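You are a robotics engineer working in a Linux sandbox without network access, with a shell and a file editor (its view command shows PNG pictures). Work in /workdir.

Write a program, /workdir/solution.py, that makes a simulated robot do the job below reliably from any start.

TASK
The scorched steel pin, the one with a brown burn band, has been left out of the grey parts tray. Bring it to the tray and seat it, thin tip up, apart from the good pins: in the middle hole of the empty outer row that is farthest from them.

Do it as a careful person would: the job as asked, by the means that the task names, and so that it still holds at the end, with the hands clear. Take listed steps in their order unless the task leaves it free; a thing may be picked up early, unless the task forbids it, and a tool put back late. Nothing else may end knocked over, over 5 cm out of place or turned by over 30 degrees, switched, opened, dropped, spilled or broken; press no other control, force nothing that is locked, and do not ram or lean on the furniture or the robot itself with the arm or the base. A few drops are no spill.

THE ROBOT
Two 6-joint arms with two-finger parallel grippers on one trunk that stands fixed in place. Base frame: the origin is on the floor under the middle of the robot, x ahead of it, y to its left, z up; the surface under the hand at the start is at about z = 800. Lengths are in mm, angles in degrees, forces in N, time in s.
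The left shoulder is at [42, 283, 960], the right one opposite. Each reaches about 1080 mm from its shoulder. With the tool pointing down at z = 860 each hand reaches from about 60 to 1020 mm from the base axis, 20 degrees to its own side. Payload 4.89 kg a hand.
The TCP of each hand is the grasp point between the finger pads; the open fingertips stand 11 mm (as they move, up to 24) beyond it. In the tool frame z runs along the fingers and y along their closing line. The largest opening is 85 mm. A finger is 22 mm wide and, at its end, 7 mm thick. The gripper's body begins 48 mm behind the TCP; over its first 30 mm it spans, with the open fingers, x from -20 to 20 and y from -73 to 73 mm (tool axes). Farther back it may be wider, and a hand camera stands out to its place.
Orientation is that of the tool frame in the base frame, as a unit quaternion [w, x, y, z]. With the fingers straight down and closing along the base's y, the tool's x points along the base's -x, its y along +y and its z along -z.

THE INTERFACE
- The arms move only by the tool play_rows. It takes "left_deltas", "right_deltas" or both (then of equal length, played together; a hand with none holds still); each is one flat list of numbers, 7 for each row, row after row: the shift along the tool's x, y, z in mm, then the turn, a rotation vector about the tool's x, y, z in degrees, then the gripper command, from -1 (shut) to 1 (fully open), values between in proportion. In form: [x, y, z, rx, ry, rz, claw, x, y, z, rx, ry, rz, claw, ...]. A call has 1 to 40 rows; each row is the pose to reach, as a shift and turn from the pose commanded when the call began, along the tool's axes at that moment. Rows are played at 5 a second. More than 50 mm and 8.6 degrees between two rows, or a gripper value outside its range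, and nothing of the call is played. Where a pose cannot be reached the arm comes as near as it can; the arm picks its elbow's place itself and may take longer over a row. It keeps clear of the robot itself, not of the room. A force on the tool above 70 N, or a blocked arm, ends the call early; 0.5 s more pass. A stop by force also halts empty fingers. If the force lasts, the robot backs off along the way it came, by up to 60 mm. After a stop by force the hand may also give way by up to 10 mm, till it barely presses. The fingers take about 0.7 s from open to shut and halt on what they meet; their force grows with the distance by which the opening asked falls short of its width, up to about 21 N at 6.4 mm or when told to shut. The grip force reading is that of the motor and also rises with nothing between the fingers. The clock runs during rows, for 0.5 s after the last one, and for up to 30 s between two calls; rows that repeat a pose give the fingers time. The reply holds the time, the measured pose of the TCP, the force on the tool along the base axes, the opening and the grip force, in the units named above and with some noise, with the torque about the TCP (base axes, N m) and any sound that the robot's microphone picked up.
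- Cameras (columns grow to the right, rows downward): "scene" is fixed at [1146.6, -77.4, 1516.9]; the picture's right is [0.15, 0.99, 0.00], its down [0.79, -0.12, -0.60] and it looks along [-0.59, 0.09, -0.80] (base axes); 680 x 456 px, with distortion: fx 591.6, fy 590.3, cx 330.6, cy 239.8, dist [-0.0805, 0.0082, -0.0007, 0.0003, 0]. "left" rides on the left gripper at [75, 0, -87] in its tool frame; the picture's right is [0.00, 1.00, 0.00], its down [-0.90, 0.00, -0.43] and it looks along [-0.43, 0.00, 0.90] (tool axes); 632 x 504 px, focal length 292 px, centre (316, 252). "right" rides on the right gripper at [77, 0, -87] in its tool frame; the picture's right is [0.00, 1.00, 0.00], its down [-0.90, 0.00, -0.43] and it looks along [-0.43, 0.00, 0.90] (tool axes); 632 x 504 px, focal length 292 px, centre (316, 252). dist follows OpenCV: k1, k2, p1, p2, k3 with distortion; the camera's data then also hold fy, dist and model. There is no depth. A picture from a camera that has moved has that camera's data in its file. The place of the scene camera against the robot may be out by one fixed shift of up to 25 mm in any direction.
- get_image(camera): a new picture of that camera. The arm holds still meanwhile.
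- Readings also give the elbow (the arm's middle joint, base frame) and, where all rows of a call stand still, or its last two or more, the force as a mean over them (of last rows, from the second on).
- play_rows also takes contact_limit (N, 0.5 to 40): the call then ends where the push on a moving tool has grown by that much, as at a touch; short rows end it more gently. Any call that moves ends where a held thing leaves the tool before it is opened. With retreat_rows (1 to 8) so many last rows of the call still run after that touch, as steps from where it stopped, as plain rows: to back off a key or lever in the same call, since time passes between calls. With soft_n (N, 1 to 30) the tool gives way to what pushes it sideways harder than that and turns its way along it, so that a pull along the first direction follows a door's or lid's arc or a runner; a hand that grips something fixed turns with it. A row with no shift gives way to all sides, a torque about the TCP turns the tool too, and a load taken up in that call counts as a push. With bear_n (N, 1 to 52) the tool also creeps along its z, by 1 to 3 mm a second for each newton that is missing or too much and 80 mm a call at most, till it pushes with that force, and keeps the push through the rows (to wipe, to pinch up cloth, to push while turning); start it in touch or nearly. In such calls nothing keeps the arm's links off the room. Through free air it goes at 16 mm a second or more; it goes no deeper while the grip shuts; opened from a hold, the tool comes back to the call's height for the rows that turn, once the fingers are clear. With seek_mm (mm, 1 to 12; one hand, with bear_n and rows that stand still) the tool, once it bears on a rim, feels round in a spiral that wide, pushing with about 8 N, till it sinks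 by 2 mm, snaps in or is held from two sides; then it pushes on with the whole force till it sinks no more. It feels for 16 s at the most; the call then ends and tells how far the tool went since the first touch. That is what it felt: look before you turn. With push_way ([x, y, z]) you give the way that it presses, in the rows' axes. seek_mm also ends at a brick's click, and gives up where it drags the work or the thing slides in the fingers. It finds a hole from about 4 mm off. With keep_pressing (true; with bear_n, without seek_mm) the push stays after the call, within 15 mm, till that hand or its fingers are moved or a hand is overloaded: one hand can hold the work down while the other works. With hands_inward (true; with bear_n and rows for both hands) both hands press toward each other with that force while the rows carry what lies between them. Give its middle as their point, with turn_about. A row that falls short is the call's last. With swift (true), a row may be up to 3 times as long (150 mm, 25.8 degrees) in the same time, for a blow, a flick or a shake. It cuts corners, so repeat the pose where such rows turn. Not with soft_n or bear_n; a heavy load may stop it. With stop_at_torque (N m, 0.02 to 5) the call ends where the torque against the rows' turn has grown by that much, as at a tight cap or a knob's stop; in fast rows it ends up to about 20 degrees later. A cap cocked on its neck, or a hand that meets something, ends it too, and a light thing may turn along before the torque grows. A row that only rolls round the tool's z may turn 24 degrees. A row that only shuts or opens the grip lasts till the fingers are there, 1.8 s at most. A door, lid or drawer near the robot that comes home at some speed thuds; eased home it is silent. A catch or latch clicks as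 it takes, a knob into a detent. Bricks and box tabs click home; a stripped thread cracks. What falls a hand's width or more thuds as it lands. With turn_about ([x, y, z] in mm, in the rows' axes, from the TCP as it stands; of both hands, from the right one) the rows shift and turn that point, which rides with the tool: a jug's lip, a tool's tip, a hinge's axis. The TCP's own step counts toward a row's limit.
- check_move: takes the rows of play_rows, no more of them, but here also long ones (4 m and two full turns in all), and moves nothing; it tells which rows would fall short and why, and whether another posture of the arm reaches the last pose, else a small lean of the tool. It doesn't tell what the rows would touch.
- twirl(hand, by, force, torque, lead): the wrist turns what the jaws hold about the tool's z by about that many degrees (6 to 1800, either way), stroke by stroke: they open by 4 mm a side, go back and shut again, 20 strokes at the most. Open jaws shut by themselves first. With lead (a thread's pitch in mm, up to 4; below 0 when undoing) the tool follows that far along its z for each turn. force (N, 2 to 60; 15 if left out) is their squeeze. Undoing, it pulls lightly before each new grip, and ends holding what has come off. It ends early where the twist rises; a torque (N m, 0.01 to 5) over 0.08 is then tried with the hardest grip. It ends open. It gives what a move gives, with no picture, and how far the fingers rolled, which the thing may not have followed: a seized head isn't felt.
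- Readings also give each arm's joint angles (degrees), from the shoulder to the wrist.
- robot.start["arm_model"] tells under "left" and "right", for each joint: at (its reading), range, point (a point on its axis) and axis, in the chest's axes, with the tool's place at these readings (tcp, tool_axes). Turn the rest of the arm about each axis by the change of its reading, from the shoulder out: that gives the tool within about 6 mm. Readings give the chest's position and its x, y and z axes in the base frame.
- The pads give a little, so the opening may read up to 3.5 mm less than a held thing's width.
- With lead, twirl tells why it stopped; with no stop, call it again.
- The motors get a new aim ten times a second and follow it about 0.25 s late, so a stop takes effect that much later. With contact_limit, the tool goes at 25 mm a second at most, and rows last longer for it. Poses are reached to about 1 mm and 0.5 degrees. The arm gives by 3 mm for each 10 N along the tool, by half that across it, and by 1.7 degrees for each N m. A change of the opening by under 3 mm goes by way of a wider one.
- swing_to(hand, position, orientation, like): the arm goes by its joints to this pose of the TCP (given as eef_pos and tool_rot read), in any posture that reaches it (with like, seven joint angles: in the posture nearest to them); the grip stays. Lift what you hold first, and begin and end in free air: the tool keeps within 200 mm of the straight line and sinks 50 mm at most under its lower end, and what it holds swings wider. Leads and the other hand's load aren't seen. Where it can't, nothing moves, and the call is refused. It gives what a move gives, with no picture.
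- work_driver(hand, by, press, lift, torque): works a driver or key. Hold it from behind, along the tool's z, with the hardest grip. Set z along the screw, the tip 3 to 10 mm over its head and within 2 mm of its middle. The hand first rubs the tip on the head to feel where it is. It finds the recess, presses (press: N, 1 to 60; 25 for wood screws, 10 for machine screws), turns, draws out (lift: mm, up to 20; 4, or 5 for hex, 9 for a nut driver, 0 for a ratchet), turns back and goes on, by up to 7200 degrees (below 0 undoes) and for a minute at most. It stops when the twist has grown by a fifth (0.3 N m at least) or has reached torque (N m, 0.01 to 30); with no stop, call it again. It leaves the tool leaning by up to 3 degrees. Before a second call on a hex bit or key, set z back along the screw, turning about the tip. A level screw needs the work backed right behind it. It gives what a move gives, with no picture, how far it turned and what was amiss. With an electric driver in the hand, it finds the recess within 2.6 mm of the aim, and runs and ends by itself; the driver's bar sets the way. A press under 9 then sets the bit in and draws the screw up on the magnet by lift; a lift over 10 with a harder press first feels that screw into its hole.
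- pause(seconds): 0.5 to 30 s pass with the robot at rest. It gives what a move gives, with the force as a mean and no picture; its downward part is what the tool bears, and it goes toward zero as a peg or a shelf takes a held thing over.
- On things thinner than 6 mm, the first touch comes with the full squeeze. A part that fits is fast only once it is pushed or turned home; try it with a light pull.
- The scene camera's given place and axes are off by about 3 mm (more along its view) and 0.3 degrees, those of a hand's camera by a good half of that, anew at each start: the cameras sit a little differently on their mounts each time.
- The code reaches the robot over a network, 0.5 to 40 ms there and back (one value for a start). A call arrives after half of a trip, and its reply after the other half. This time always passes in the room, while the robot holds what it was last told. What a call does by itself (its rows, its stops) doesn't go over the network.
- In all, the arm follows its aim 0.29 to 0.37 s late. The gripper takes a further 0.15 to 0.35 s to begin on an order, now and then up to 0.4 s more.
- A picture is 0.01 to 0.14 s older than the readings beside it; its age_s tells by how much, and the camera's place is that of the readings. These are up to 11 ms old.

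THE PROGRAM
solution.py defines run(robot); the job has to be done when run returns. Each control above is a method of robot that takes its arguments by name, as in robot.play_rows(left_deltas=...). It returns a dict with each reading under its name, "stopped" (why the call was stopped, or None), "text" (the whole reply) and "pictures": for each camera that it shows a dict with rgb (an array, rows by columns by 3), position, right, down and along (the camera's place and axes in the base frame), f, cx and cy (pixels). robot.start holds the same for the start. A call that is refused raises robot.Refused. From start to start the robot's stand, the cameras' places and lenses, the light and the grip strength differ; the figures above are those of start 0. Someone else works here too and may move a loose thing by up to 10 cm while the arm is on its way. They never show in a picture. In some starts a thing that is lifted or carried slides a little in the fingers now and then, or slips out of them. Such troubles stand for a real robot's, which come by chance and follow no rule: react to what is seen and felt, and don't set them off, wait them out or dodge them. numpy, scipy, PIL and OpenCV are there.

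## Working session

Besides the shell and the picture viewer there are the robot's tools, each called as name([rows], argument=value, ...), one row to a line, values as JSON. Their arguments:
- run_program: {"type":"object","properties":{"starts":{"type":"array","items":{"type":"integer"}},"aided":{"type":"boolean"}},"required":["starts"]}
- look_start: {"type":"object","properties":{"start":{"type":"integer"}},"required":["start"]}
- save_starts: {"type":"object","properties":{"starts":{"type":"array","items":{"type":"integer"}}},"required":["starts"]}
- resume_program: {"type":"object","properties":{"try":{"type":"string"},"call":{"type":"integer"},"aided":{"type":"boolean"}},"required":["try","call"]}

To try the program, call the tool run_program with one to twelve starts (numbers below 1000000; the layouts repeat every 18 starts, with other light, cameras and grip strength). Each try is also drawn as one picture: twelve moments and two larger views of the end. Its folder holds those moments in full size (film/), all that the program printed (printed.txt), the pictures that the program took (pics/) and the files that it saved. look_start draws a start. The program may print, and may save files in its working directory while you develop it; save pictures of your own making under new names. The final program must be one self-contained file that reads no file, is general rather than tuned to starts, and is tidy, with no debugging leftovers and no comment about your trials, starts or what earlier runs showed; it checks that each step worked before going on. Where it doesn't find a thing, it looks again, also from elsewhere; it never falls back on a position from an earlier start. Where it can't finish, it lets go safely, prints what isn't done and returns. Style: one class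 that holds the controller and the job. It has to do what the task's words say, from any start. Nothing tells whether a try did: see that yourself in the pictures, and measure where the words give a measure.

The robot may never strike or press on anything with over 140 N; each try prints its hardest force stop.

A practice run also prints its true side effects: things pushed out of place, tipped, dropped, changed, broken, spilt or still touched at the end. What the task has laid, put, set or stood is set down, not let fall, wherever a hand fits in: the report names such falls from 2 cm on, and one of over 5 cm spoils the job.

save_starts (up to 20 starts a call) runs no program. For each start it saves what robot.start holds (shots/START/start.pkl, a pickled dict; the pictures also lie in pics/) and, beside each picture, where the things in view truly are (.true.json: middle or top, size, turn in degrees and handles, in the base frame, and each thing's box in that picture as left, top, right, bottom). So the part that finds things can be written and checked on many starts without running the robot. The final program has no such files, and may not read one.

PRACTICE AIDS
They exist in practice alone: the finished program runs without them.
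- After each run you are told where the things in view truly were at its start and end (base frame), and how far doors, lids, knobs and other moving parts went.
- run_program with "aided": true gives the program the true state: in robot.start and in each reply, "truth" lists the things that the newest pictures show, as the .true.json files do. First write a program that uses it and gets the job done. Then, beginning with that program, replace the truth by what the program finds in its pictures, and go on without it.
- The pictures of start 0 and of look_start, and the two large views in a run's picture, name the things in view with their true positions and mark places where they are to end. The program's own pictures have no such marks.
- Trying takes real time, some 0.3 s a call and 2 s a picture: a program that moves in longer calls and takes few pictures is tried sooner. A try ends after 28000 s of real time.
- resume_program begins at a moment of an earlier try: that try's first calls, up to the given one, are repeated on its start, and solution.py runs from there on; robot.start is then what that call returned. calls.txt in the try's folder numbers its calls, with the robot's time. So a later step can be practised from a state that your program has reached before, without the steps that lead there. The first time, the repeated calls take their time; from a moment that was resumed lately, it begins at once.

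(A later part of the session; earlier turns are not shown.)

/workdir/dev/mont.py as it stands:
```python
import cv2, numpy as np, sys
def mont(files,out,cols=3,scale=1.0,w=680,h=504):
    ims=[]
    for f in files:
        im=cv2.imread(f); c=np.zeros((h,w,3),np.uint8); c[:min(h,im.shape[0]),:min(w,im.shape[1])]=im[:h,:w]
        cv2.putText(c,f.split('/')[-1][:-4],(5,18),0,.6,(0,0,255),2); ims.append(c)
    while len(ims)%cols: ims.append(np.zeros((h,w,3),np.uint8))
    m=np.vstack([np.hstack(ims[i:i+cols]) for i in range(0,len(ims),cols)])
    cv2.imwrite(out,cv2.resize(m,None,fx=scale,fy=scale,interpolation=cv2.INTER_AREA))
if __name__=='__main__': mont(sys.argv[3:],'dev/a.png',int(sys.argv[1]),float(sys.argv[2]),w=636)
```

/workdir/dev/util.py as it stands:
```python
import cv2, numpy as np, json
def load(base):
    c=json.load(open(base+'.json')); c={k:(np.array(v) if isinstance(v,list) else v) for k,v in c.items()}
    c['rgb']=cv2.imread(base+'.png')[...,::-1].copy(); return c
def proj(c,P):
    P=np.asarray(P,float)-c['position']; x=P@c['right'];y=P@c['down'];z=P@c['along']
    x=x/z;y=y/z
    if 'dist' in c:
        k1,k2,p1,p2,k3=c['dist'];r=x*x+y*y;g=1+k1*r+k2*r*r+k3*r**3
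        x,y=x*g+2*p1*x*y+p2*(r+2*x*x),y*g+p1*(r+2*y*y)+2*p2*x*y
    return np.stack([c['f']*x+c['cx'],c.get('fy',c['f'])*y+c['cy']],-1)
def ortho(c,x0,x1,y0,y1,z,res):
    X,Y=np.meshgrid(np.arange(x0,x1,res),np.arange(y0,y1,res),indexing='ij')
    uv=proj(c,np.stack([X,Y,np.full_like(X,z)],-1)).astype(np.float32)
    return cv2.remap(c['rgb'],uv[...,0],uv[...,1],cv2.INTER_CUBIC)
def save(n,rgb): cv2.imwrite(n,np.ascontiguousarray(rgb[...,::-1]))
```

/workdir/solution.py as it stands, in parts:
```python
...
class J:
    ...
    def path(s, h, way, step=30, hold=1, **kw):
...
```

```bash
cd /workdir; for s in 0 6 3 4 2 5 7 8 9 10 11 12; do echo "== $s"; grep -E "^   (survey|look|pre|low|gripped|lifted|turned|near|hover|in) " runs/006_start$s/log.txt | awk -v s=$s '{ if (s==0||s==6||s==3||s==4|| ($1!="survey"&&$1!="look"&&$1!="pre"&&$1!="low")) print }' | sed 's/\.0//g; s/  */ /g' | tr '\n' ';' ; echo; done; tail -8 runs/006_start4/log.txt | cut -c1-200; python3 dev/mont.py 3 1 runs/006_start4/pics/$(ls runs/006_start4/pics | grep left.png | tail -1) runs/006_start4/pics/$(ls runs/006_start4/pics | grep scene.png | tail -1) runs/006_start3/pics/$(ls runs/006_start3/pics | grep left.png | tail -1) runs/006_start6/pics/002_left.png runs/006_start6/pics/$(ls runs/006_start6/pics | grep left.png | tail -1) runs/006_start0/pics/$(ls runs/006_start0/pics | grep left.png | tail -1)
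```

```text
== 0
 survey [[798, 150, 806], -90, 90] inhand [139.9 116.7 177.1]; look [[798, 150, 806], -90, 90] inhand [ 29. -1.2 106.5]; pre [[797, 150, 806], -90, 90] inhand [20.5 0.4 53.5]; low [[717, 164, 806], -91, 90] inhand [ 74.4 13.1 -13.2];
== 6
 survey [[797, 150, 806], -90, 90] inhand [142. 115.4 178.9]; look [[797, 150, 806], -90, 90] inhand [ 31.1 0.3 107.2]; pre [[726, 101, 806], 119, 90] inhand [ 81. -47.9 16.8]; pre [[715, 99, 806], 120, 90] inhand [29.9 -2.5 47. ]; pre [[715, 99, 806], 120, 90] inhand [19.9 -0.2 52.8];
== 3
 survey [[798, 150, 806], -90, 90] inhand [141.7 116. 176.8]; look [[798, 150, 806], -90, 90] inhand [ 29.5 1.3 107. ]; pre [[798, 150, 806], -90, 90] inhand [19.9 0.1 52.1]; low [[798, 150, 806], -90, 90] inhand [ 5.7 1.6 25.6]; gripped [[798, 150, 806], -90, 90] inhand [ 2. 0.5 23.6]; lifted [[798, 150, 845], -90, 90] inhand [ 2.4 -0.5 23.8]; turned [[795, 8, 806], -22, 90] inhand [-38.1 23.6 69.2];
== 4
 survey [[848, 100, 806], -90, 90] inhand [ 86.3 81.7 208.6]; look [[848, 100, 806], -90, 90] inhand [ 27.4 1.4 106.9]; pre [[848, 100, 806], -90, 90] inhand [19.7 0.9 53.2]; low [[848, 100, 806], -90, 90] inhand [ 4.9 -0.2 26.9]; gripped [[847, 99, 806], -90, 90] inhand [ 5.1 -0.6 22.3]; lifted [[845, 100, 846], -90, 90] inhand [ 4.5 -0.1 22.1]; turned [[906, -37, 806], 158, 90] inhand [-17.2 -7.7 112.2];
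== 2
 gripped [[848, 151, 806], -91, 90] inhand [ 2.7 0.1 23.4]; lifted [[848, 150, 846], -91, 90] inhand [ 2.9 0.3 23.1]; turned [[842, 11, 874], 35, 0] inhand [ 3.1 0.1 23.4]; near [[879, -85, 886], 35, 0] inhand [ 2.7 -0.5 23.3]; hover [[925, -125, 885], 35, 0] inhand [ 2.5 -0.5 23.5]; in [[925, -127, 856], 35, 0] inhand [ 3.3 -0.2 23.4];
== 5
 gripped [[848, 150, 806], -90, 90] inhand [ 2.9 -0. 23.6]; lifted [[848, 149, 846], -90, 90] inhand [ 3.5 -0.5 23.2]; turned [[843, 11, 873], 34, 0] inhand [ 2.7 -0.3 23. ]; near [[881, -87, 885], 34, 0] inhand [ 3.7 -0.1 23.1]; hover [[925, -127, 884], 34, 0] inhand [ 3. -0.3 23.1]; in [[926, -125, 856], 34, 0] inhand [ 3.6 -0.2 22.8];
== 7
 gripped [[848, 100, 806], -91, 90] inhand [ 2.2 -0.1 23.5]; lifted [[847, 99, 845], -91, 90] inhand [ 2.8 -0.5 23.5]; turned [[842, -39, 873], 35, 1] inhand [ 2.1 0.3 23.2]; near [[880, -136, 886], 35, 1] inhand [ 2.3 -0.1 23. ]; hover [[925, -176, 886], 35, 1] inhand [ 2.3 0. 23. ]; in [[926, -176, 856], 35, 1] inhand [ 3.1 0.1 23.5];
== 8
 gripped [[848, 150, 806], -91, 90] inhand [ 2.7 -0.4 24.6]; lifted [[847, 149, 845], -91, 90] inhand [ 2.9 -0.4 24.2]; turned [[842, 11, 872], 34, 1] inhand [ 2.7 -0.1 24.3]; near [[880, -88, 885], 34, 1] inhand [ 3.1 0.1 24.6]; hover [[923, -128, 885], 34, 1] inhand [ 2.3 0.1 24.4]; in [[926, -125, 856], 33, 0] inhand [ 3.2 -0.2 23.9];
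== 9
 gripped [[798, 150, 806], -91, 90] inhand [ 2.6 -0.3 23.2]; lifted [[796, 150, 846], -90, 90] inhand [ 3.2 -0.4 22.3]; turned [[792, 11, 873], 35, 1] inhand [ 3.2 0.2 23.1]; near [[830, -85, 886], 35, 1] inhand [ 3.4 -0.3 23.1]; hover [[875, -125, 886], 35, 1] inhand [ 3.4 -0.1 23. ]; in [[875, -127, 856], 35, 1] inhand [ 3.4 0.1 22.9];
== 10
 gripped [[848, 100, 806], -90, 90] inhand [ 2.7 0.2 23.3]; lifted [[848, 100, 846], -90, 90] inhand [ 3.1 0.1 23.6]; turned [[842, -39, 874], 34, 0] inhand [ 3.6 0.2 23.3]; near [[880, -136, 886], 31, 1] inhand [ 3. 0.2 22.7]; hover [[924, -177, 886], 31, 1] inhand [ 3.3 0.6 23. ]; in [[926, -175, 856], 31, 1] inhand [ 3.3 -0.2 23.1];
== 11
 gripped [[848, 150, 806], -90, 90] inhand [ 2.5 0.3 23.5]; lifted [[847, 149, 846], -90, 90] inhand [ 2.4 -0.1 23.3]; turned [[843, 11, 874], 31, 2] inhand [ 3.3 -0.7 23.2]; near [[879, -86, 885], 31, 1] inhand [ 2.9 0.2 23. ]; hover [[925, -127, 886], 31, 1] inhand [ 3.3 0.2 23.8]; in [[925, -126, 856], 31, 2] inhand [ 3.8 -0.2 23.7];
== 12
 gripped [[798, 150, 806], -90, 90] inhand [ 1.5 0.2 23.8]; lifted [[798, 150, 847], -90, 90] inhand [ 2. 0.3 23.3]; turned [[793, 11, 873], 36, 0] inhand [ 2.1 -0.2 24.1]; near [[829, -87, 883], 36, 0] inhand [ 1.9 -0.4 23.6]; hover [[875, -126, 883], 40, 1] inhand [ 1.3 -0.4 24. ]; in [[874, -126, 856], 41, 1] inhand [ 2. 0.3 23.1];
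11.3 [839.3  99.6 828. ] err [ 0.9 -0.1 -0.2] F [0.0, -0.4, -0.1] w 33.8 g 0.0 None
13.3 [839.3  99.6 828. ] err [ 0.9 -0.1 -0.2] F [0.4, 0.1, 0.4] w 11.9 g 31.8 None
   gripped [[847.0, 99.0, 806.0], -90.0, 90] inhand [ 5.1 -0.6 22.3]
14.8 [839.3  99.6 868. ] err [-1.5  0.4 -0.6] F [-0.3, -0.5, -0.7] w 11.9 g 31.9 None
   lifted [[845.0, 100.0, 846.0], -90.0, 90] inhand [ 4.5 -0.1 22.1]
19.0 [830. -21. 883.] err [ 2.  28.6 -3. ] F [0.0, 0.0, -1.2] w 0.0 g 25.8 stopped in row 18 (left hand): the held thing left the tool; the commanded pose is now the measured one
   turned [[906.0, -37.0, 806.0], 158.0, 90] inhand [-17.2  -7.7 112.2]
   scene [[906.0, -37.0, 806.0], 158.0, 90] inhand [-17.2  -7.7 112.2]
```

View /workdir/dev/a.png

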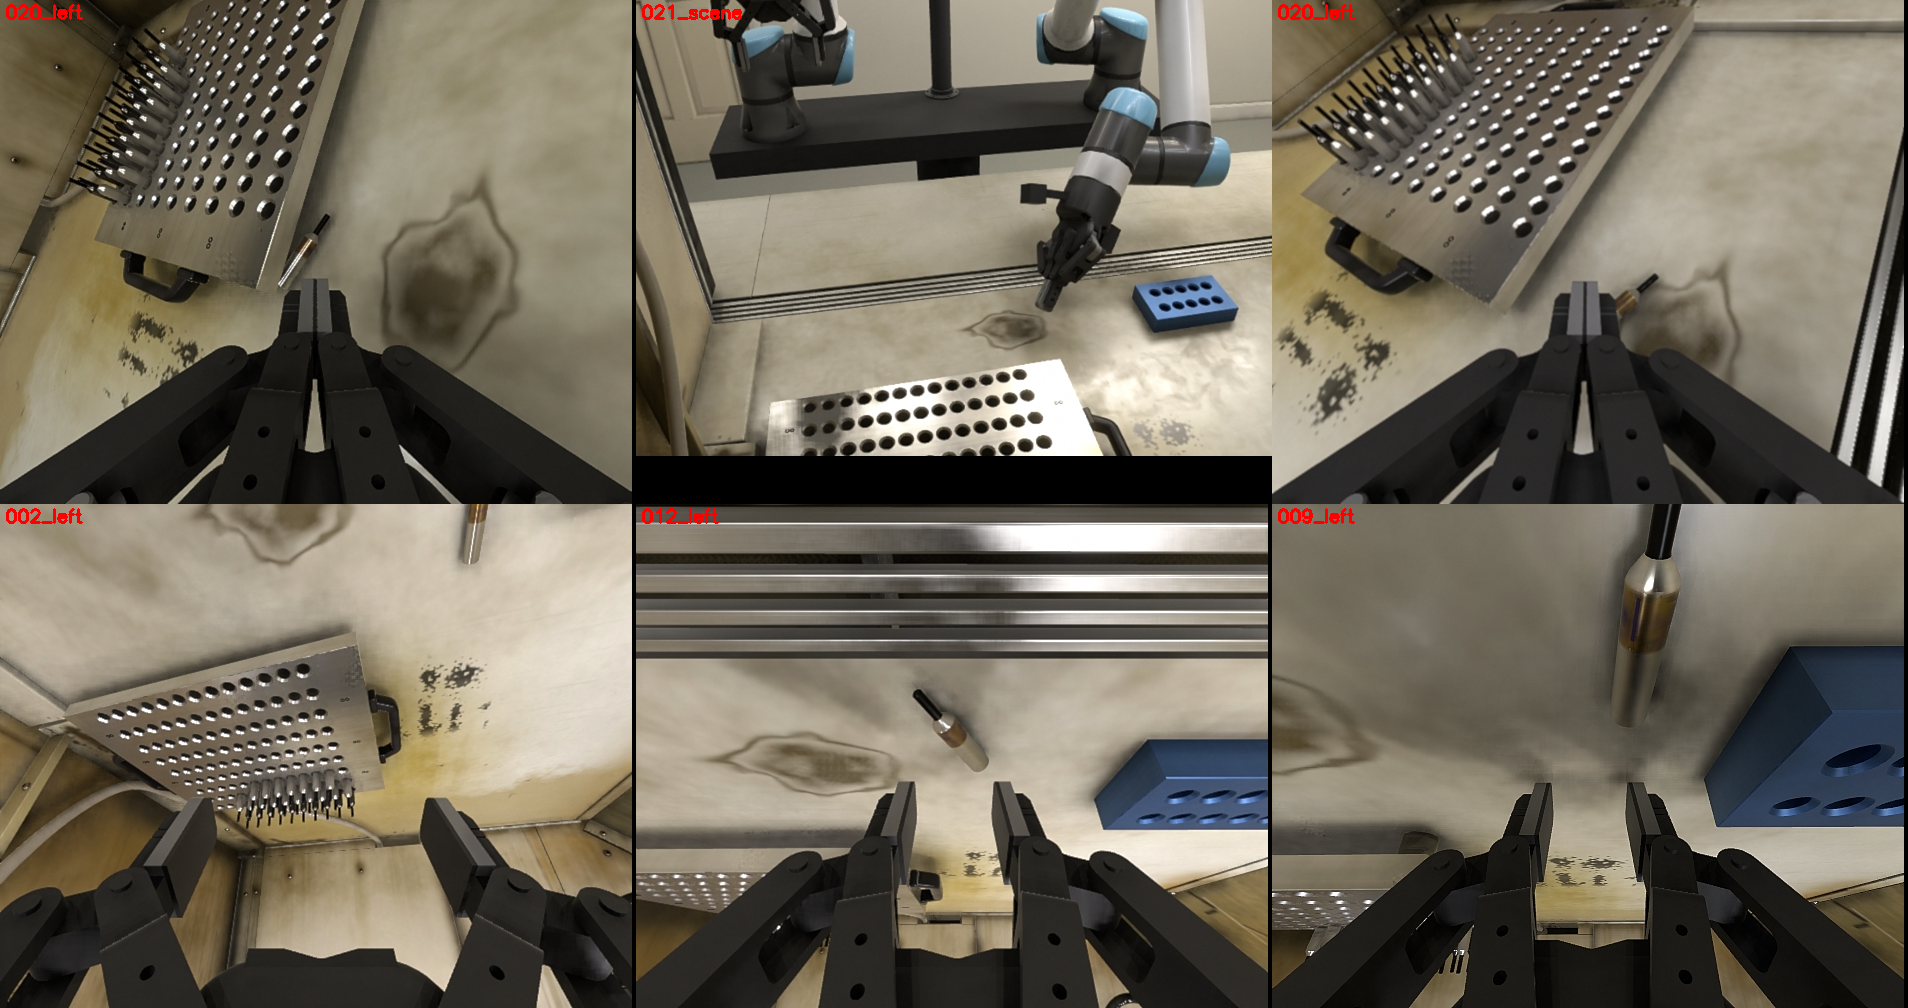

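```bash
cd /workdir; python3 - <<'E'
import pickle,sys,numpy as np,cv2
sys.path.insert(0,'dev')
from util import *
rows=[]
for tag in ['lifted','near','hover2']:
    r=[]
    for s in [2,5,7,8,9,10,11,12]:
        d=[x for x in pickle.load(open(f'runs/006_start{s}/data.pkl','rb')) if x['tag']==tag][0]
        r.append(cv2.resize(d['pic']['rgb'][228:345,288:344],None,fx=4,fy=4,interpolation=cv2.INTER_CUBIC))
    rows.append(np.hstack(r))
save('dev/a.png',np.vstack(rows))
for s in [2,5,7,8,9,10,11,12]:
    d=pickle.load(open(f'runs/006_start{s}/data.pkl','rb'))[0]; c=d['pic']; print(s,np.round(d['R'].T@(c['position']-d['p']),1),np.round(d['R'].T@c['along'],3),np.round(d['R'].T@c['right'],3))
E
```

```text
2 [ 75.4   0.  -86.3] [-0.429  0.003  0.903] [ 0.001  1.    -0.003]
5 [ 75.8   0.5 -85.9] [-0.431  0.001  0.902] [0.001 1.    0.   ]
7 [ 76.   -0.1 -86.6] [-0.431 -0.     0.903] [0. 1. 0.]
8 [ 75.2  -0.1 -86.2] [-0.431  0.001  0.902] [ 0.     1.    -0.001]
9 [ 75.4   0.2 -85.6] [-0.433  0.     0.902] [ 0.  1. -0.]
10 [ 75.2  -0.1 -85.9] [-0.431  0.001  0.902] [-0.001  1.    -0.002]
11 [ 75.5   0.1 -86.9] [-0.429  0.001  0.903] [ 0.001  1.    -0.001]
12 [ 75.3   0.1 -86. ] [-0.432  0.001  0.902] [-0.     1.    -0.001]
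```

View /workdir/dev/a.png

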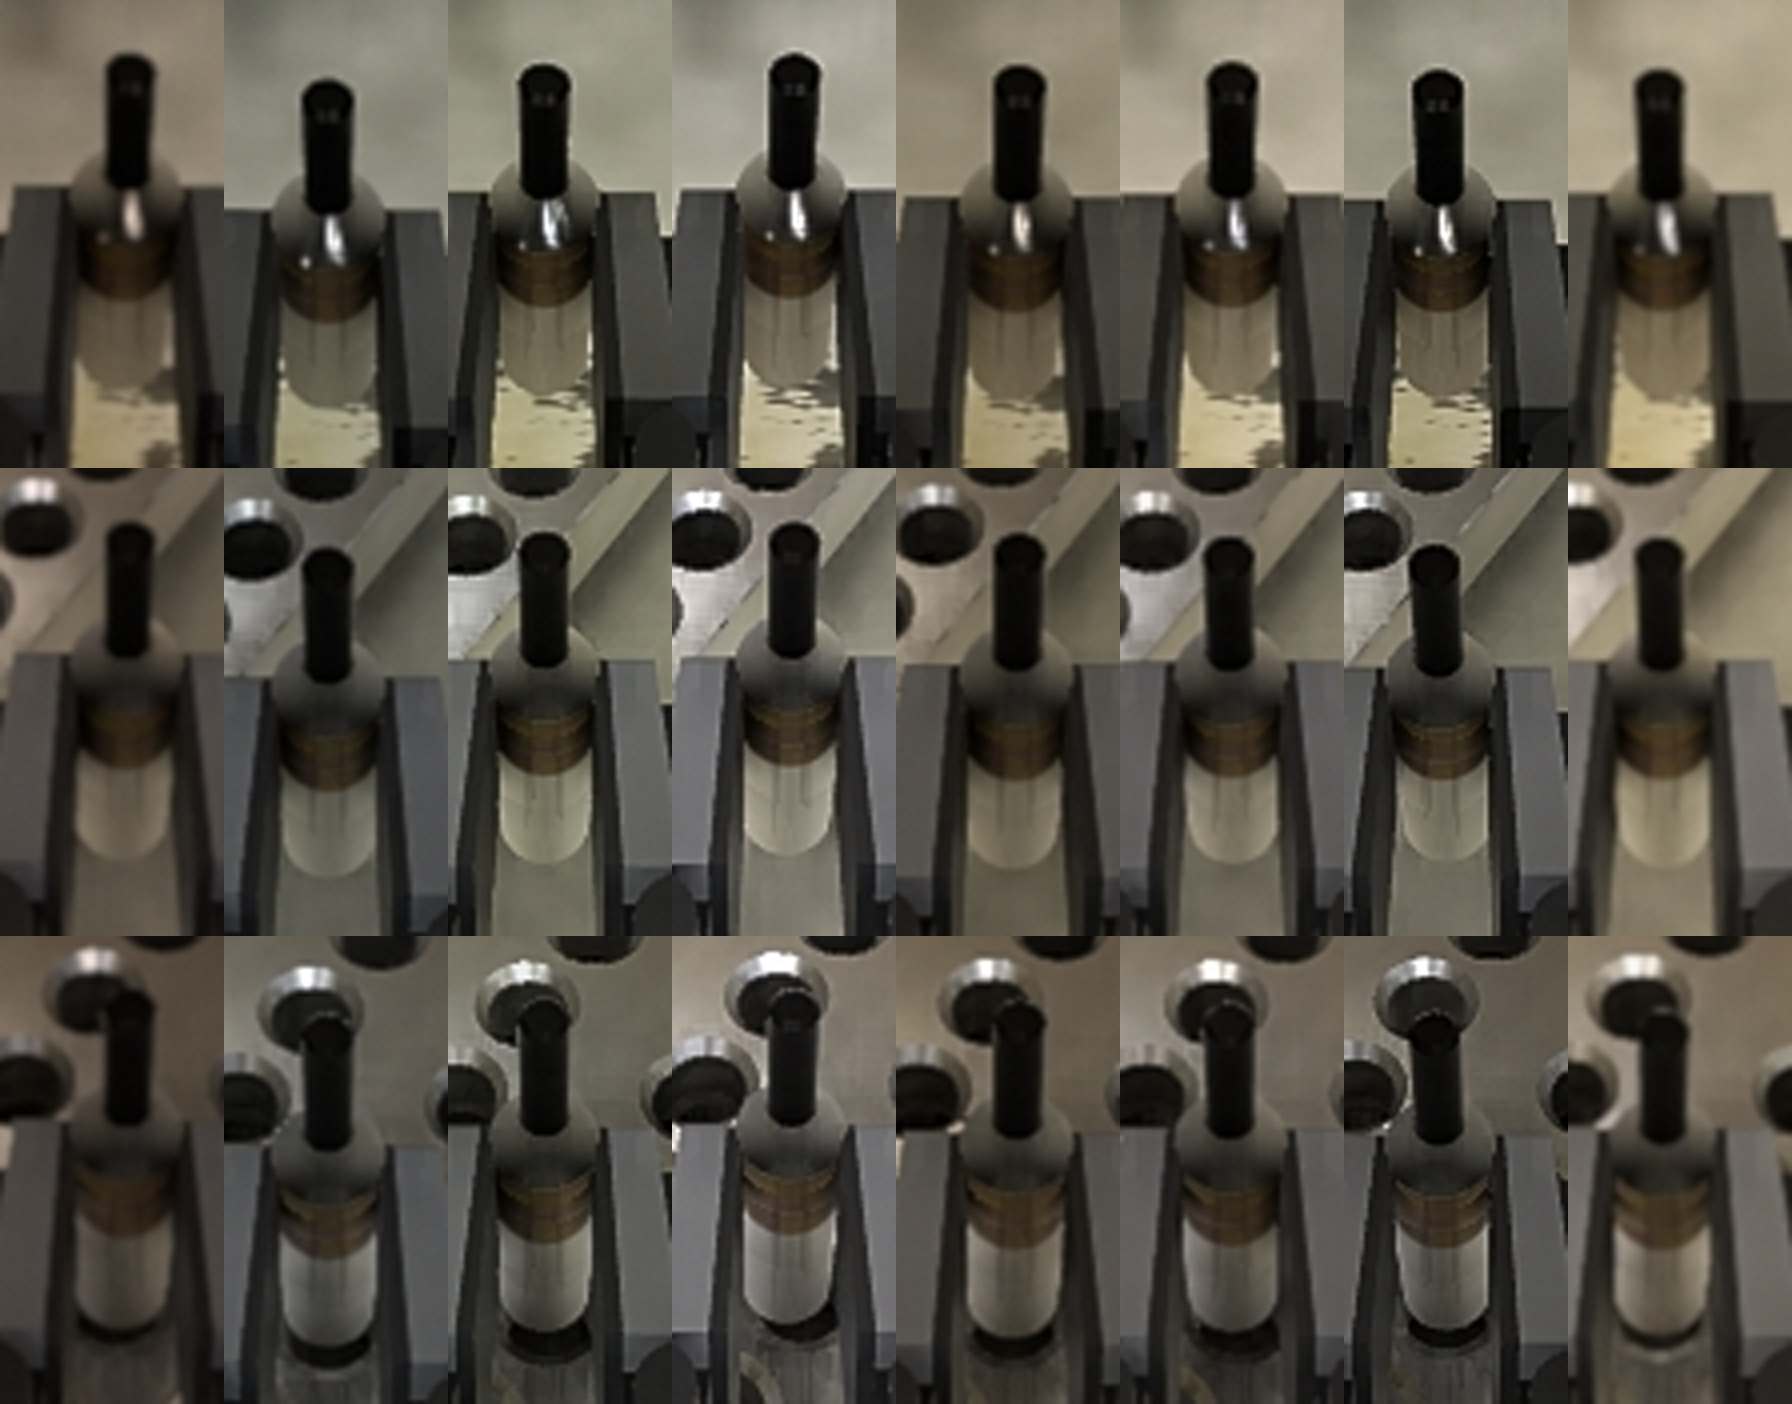

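```bash
cd /workdir; python3 - <<'E'
import pickle,sys,numpy as np,cv2
sys.path.insert(0,'dev')
from util import *
out=[]
def grid(o,x0,y0,res):
    o=o.copy()
    for x in range(600,1300,100): cv2.line(o,(0,int((x-x0)/res)),(2000,int((x-x0)/res)),(255,0,0),1); cv2.putText(o,str(x),(0,int((x-x0)/res)-2),0,.45,(255,0,0))
    for y in range(-500,700,100): cv2.line(o,(int((y-y0)/res),0),(int((y-y0)/res),2000),(255,0,0),1); cv2.putText(o,str(y),(int((y-y0)/res)+2,12),0,.45,(255,0,0))
    return o
a=load('shots/0/pics/000_left'); b=load('shots/0/pics/000_right')
oa=ortho(a,520.,1200,-520,700,800,1.4); ob=ortho(b,520.,1200,-520,700,800,1.4)
oa[:,:370]=ob[:,:370]
c=load('runs/006_start6/pics/002_left'); oc=ortho(c,520.,1200,-520,700,839,1.4)
a=load('shots/1/pics/000_left')['rgb']; s=load('shots/12/pics/000_scene')['rgb']
top=np.hstack([grid(oa,520,-520,1.4),grid(oc,520,-520,1.4)])
bot=np.zeros((504,top.shape[1],3),np.uint8); bot[:,:632]=a; bot[:456,640:1320]=load('shots/2/pics/000_scene')['rgb']
save('dev/a.png',np.vstack([top,bot]))
for s in range(18):
    c=load(f'shots/{s}/pics/000_left')
E
```

```text
(no output)
```

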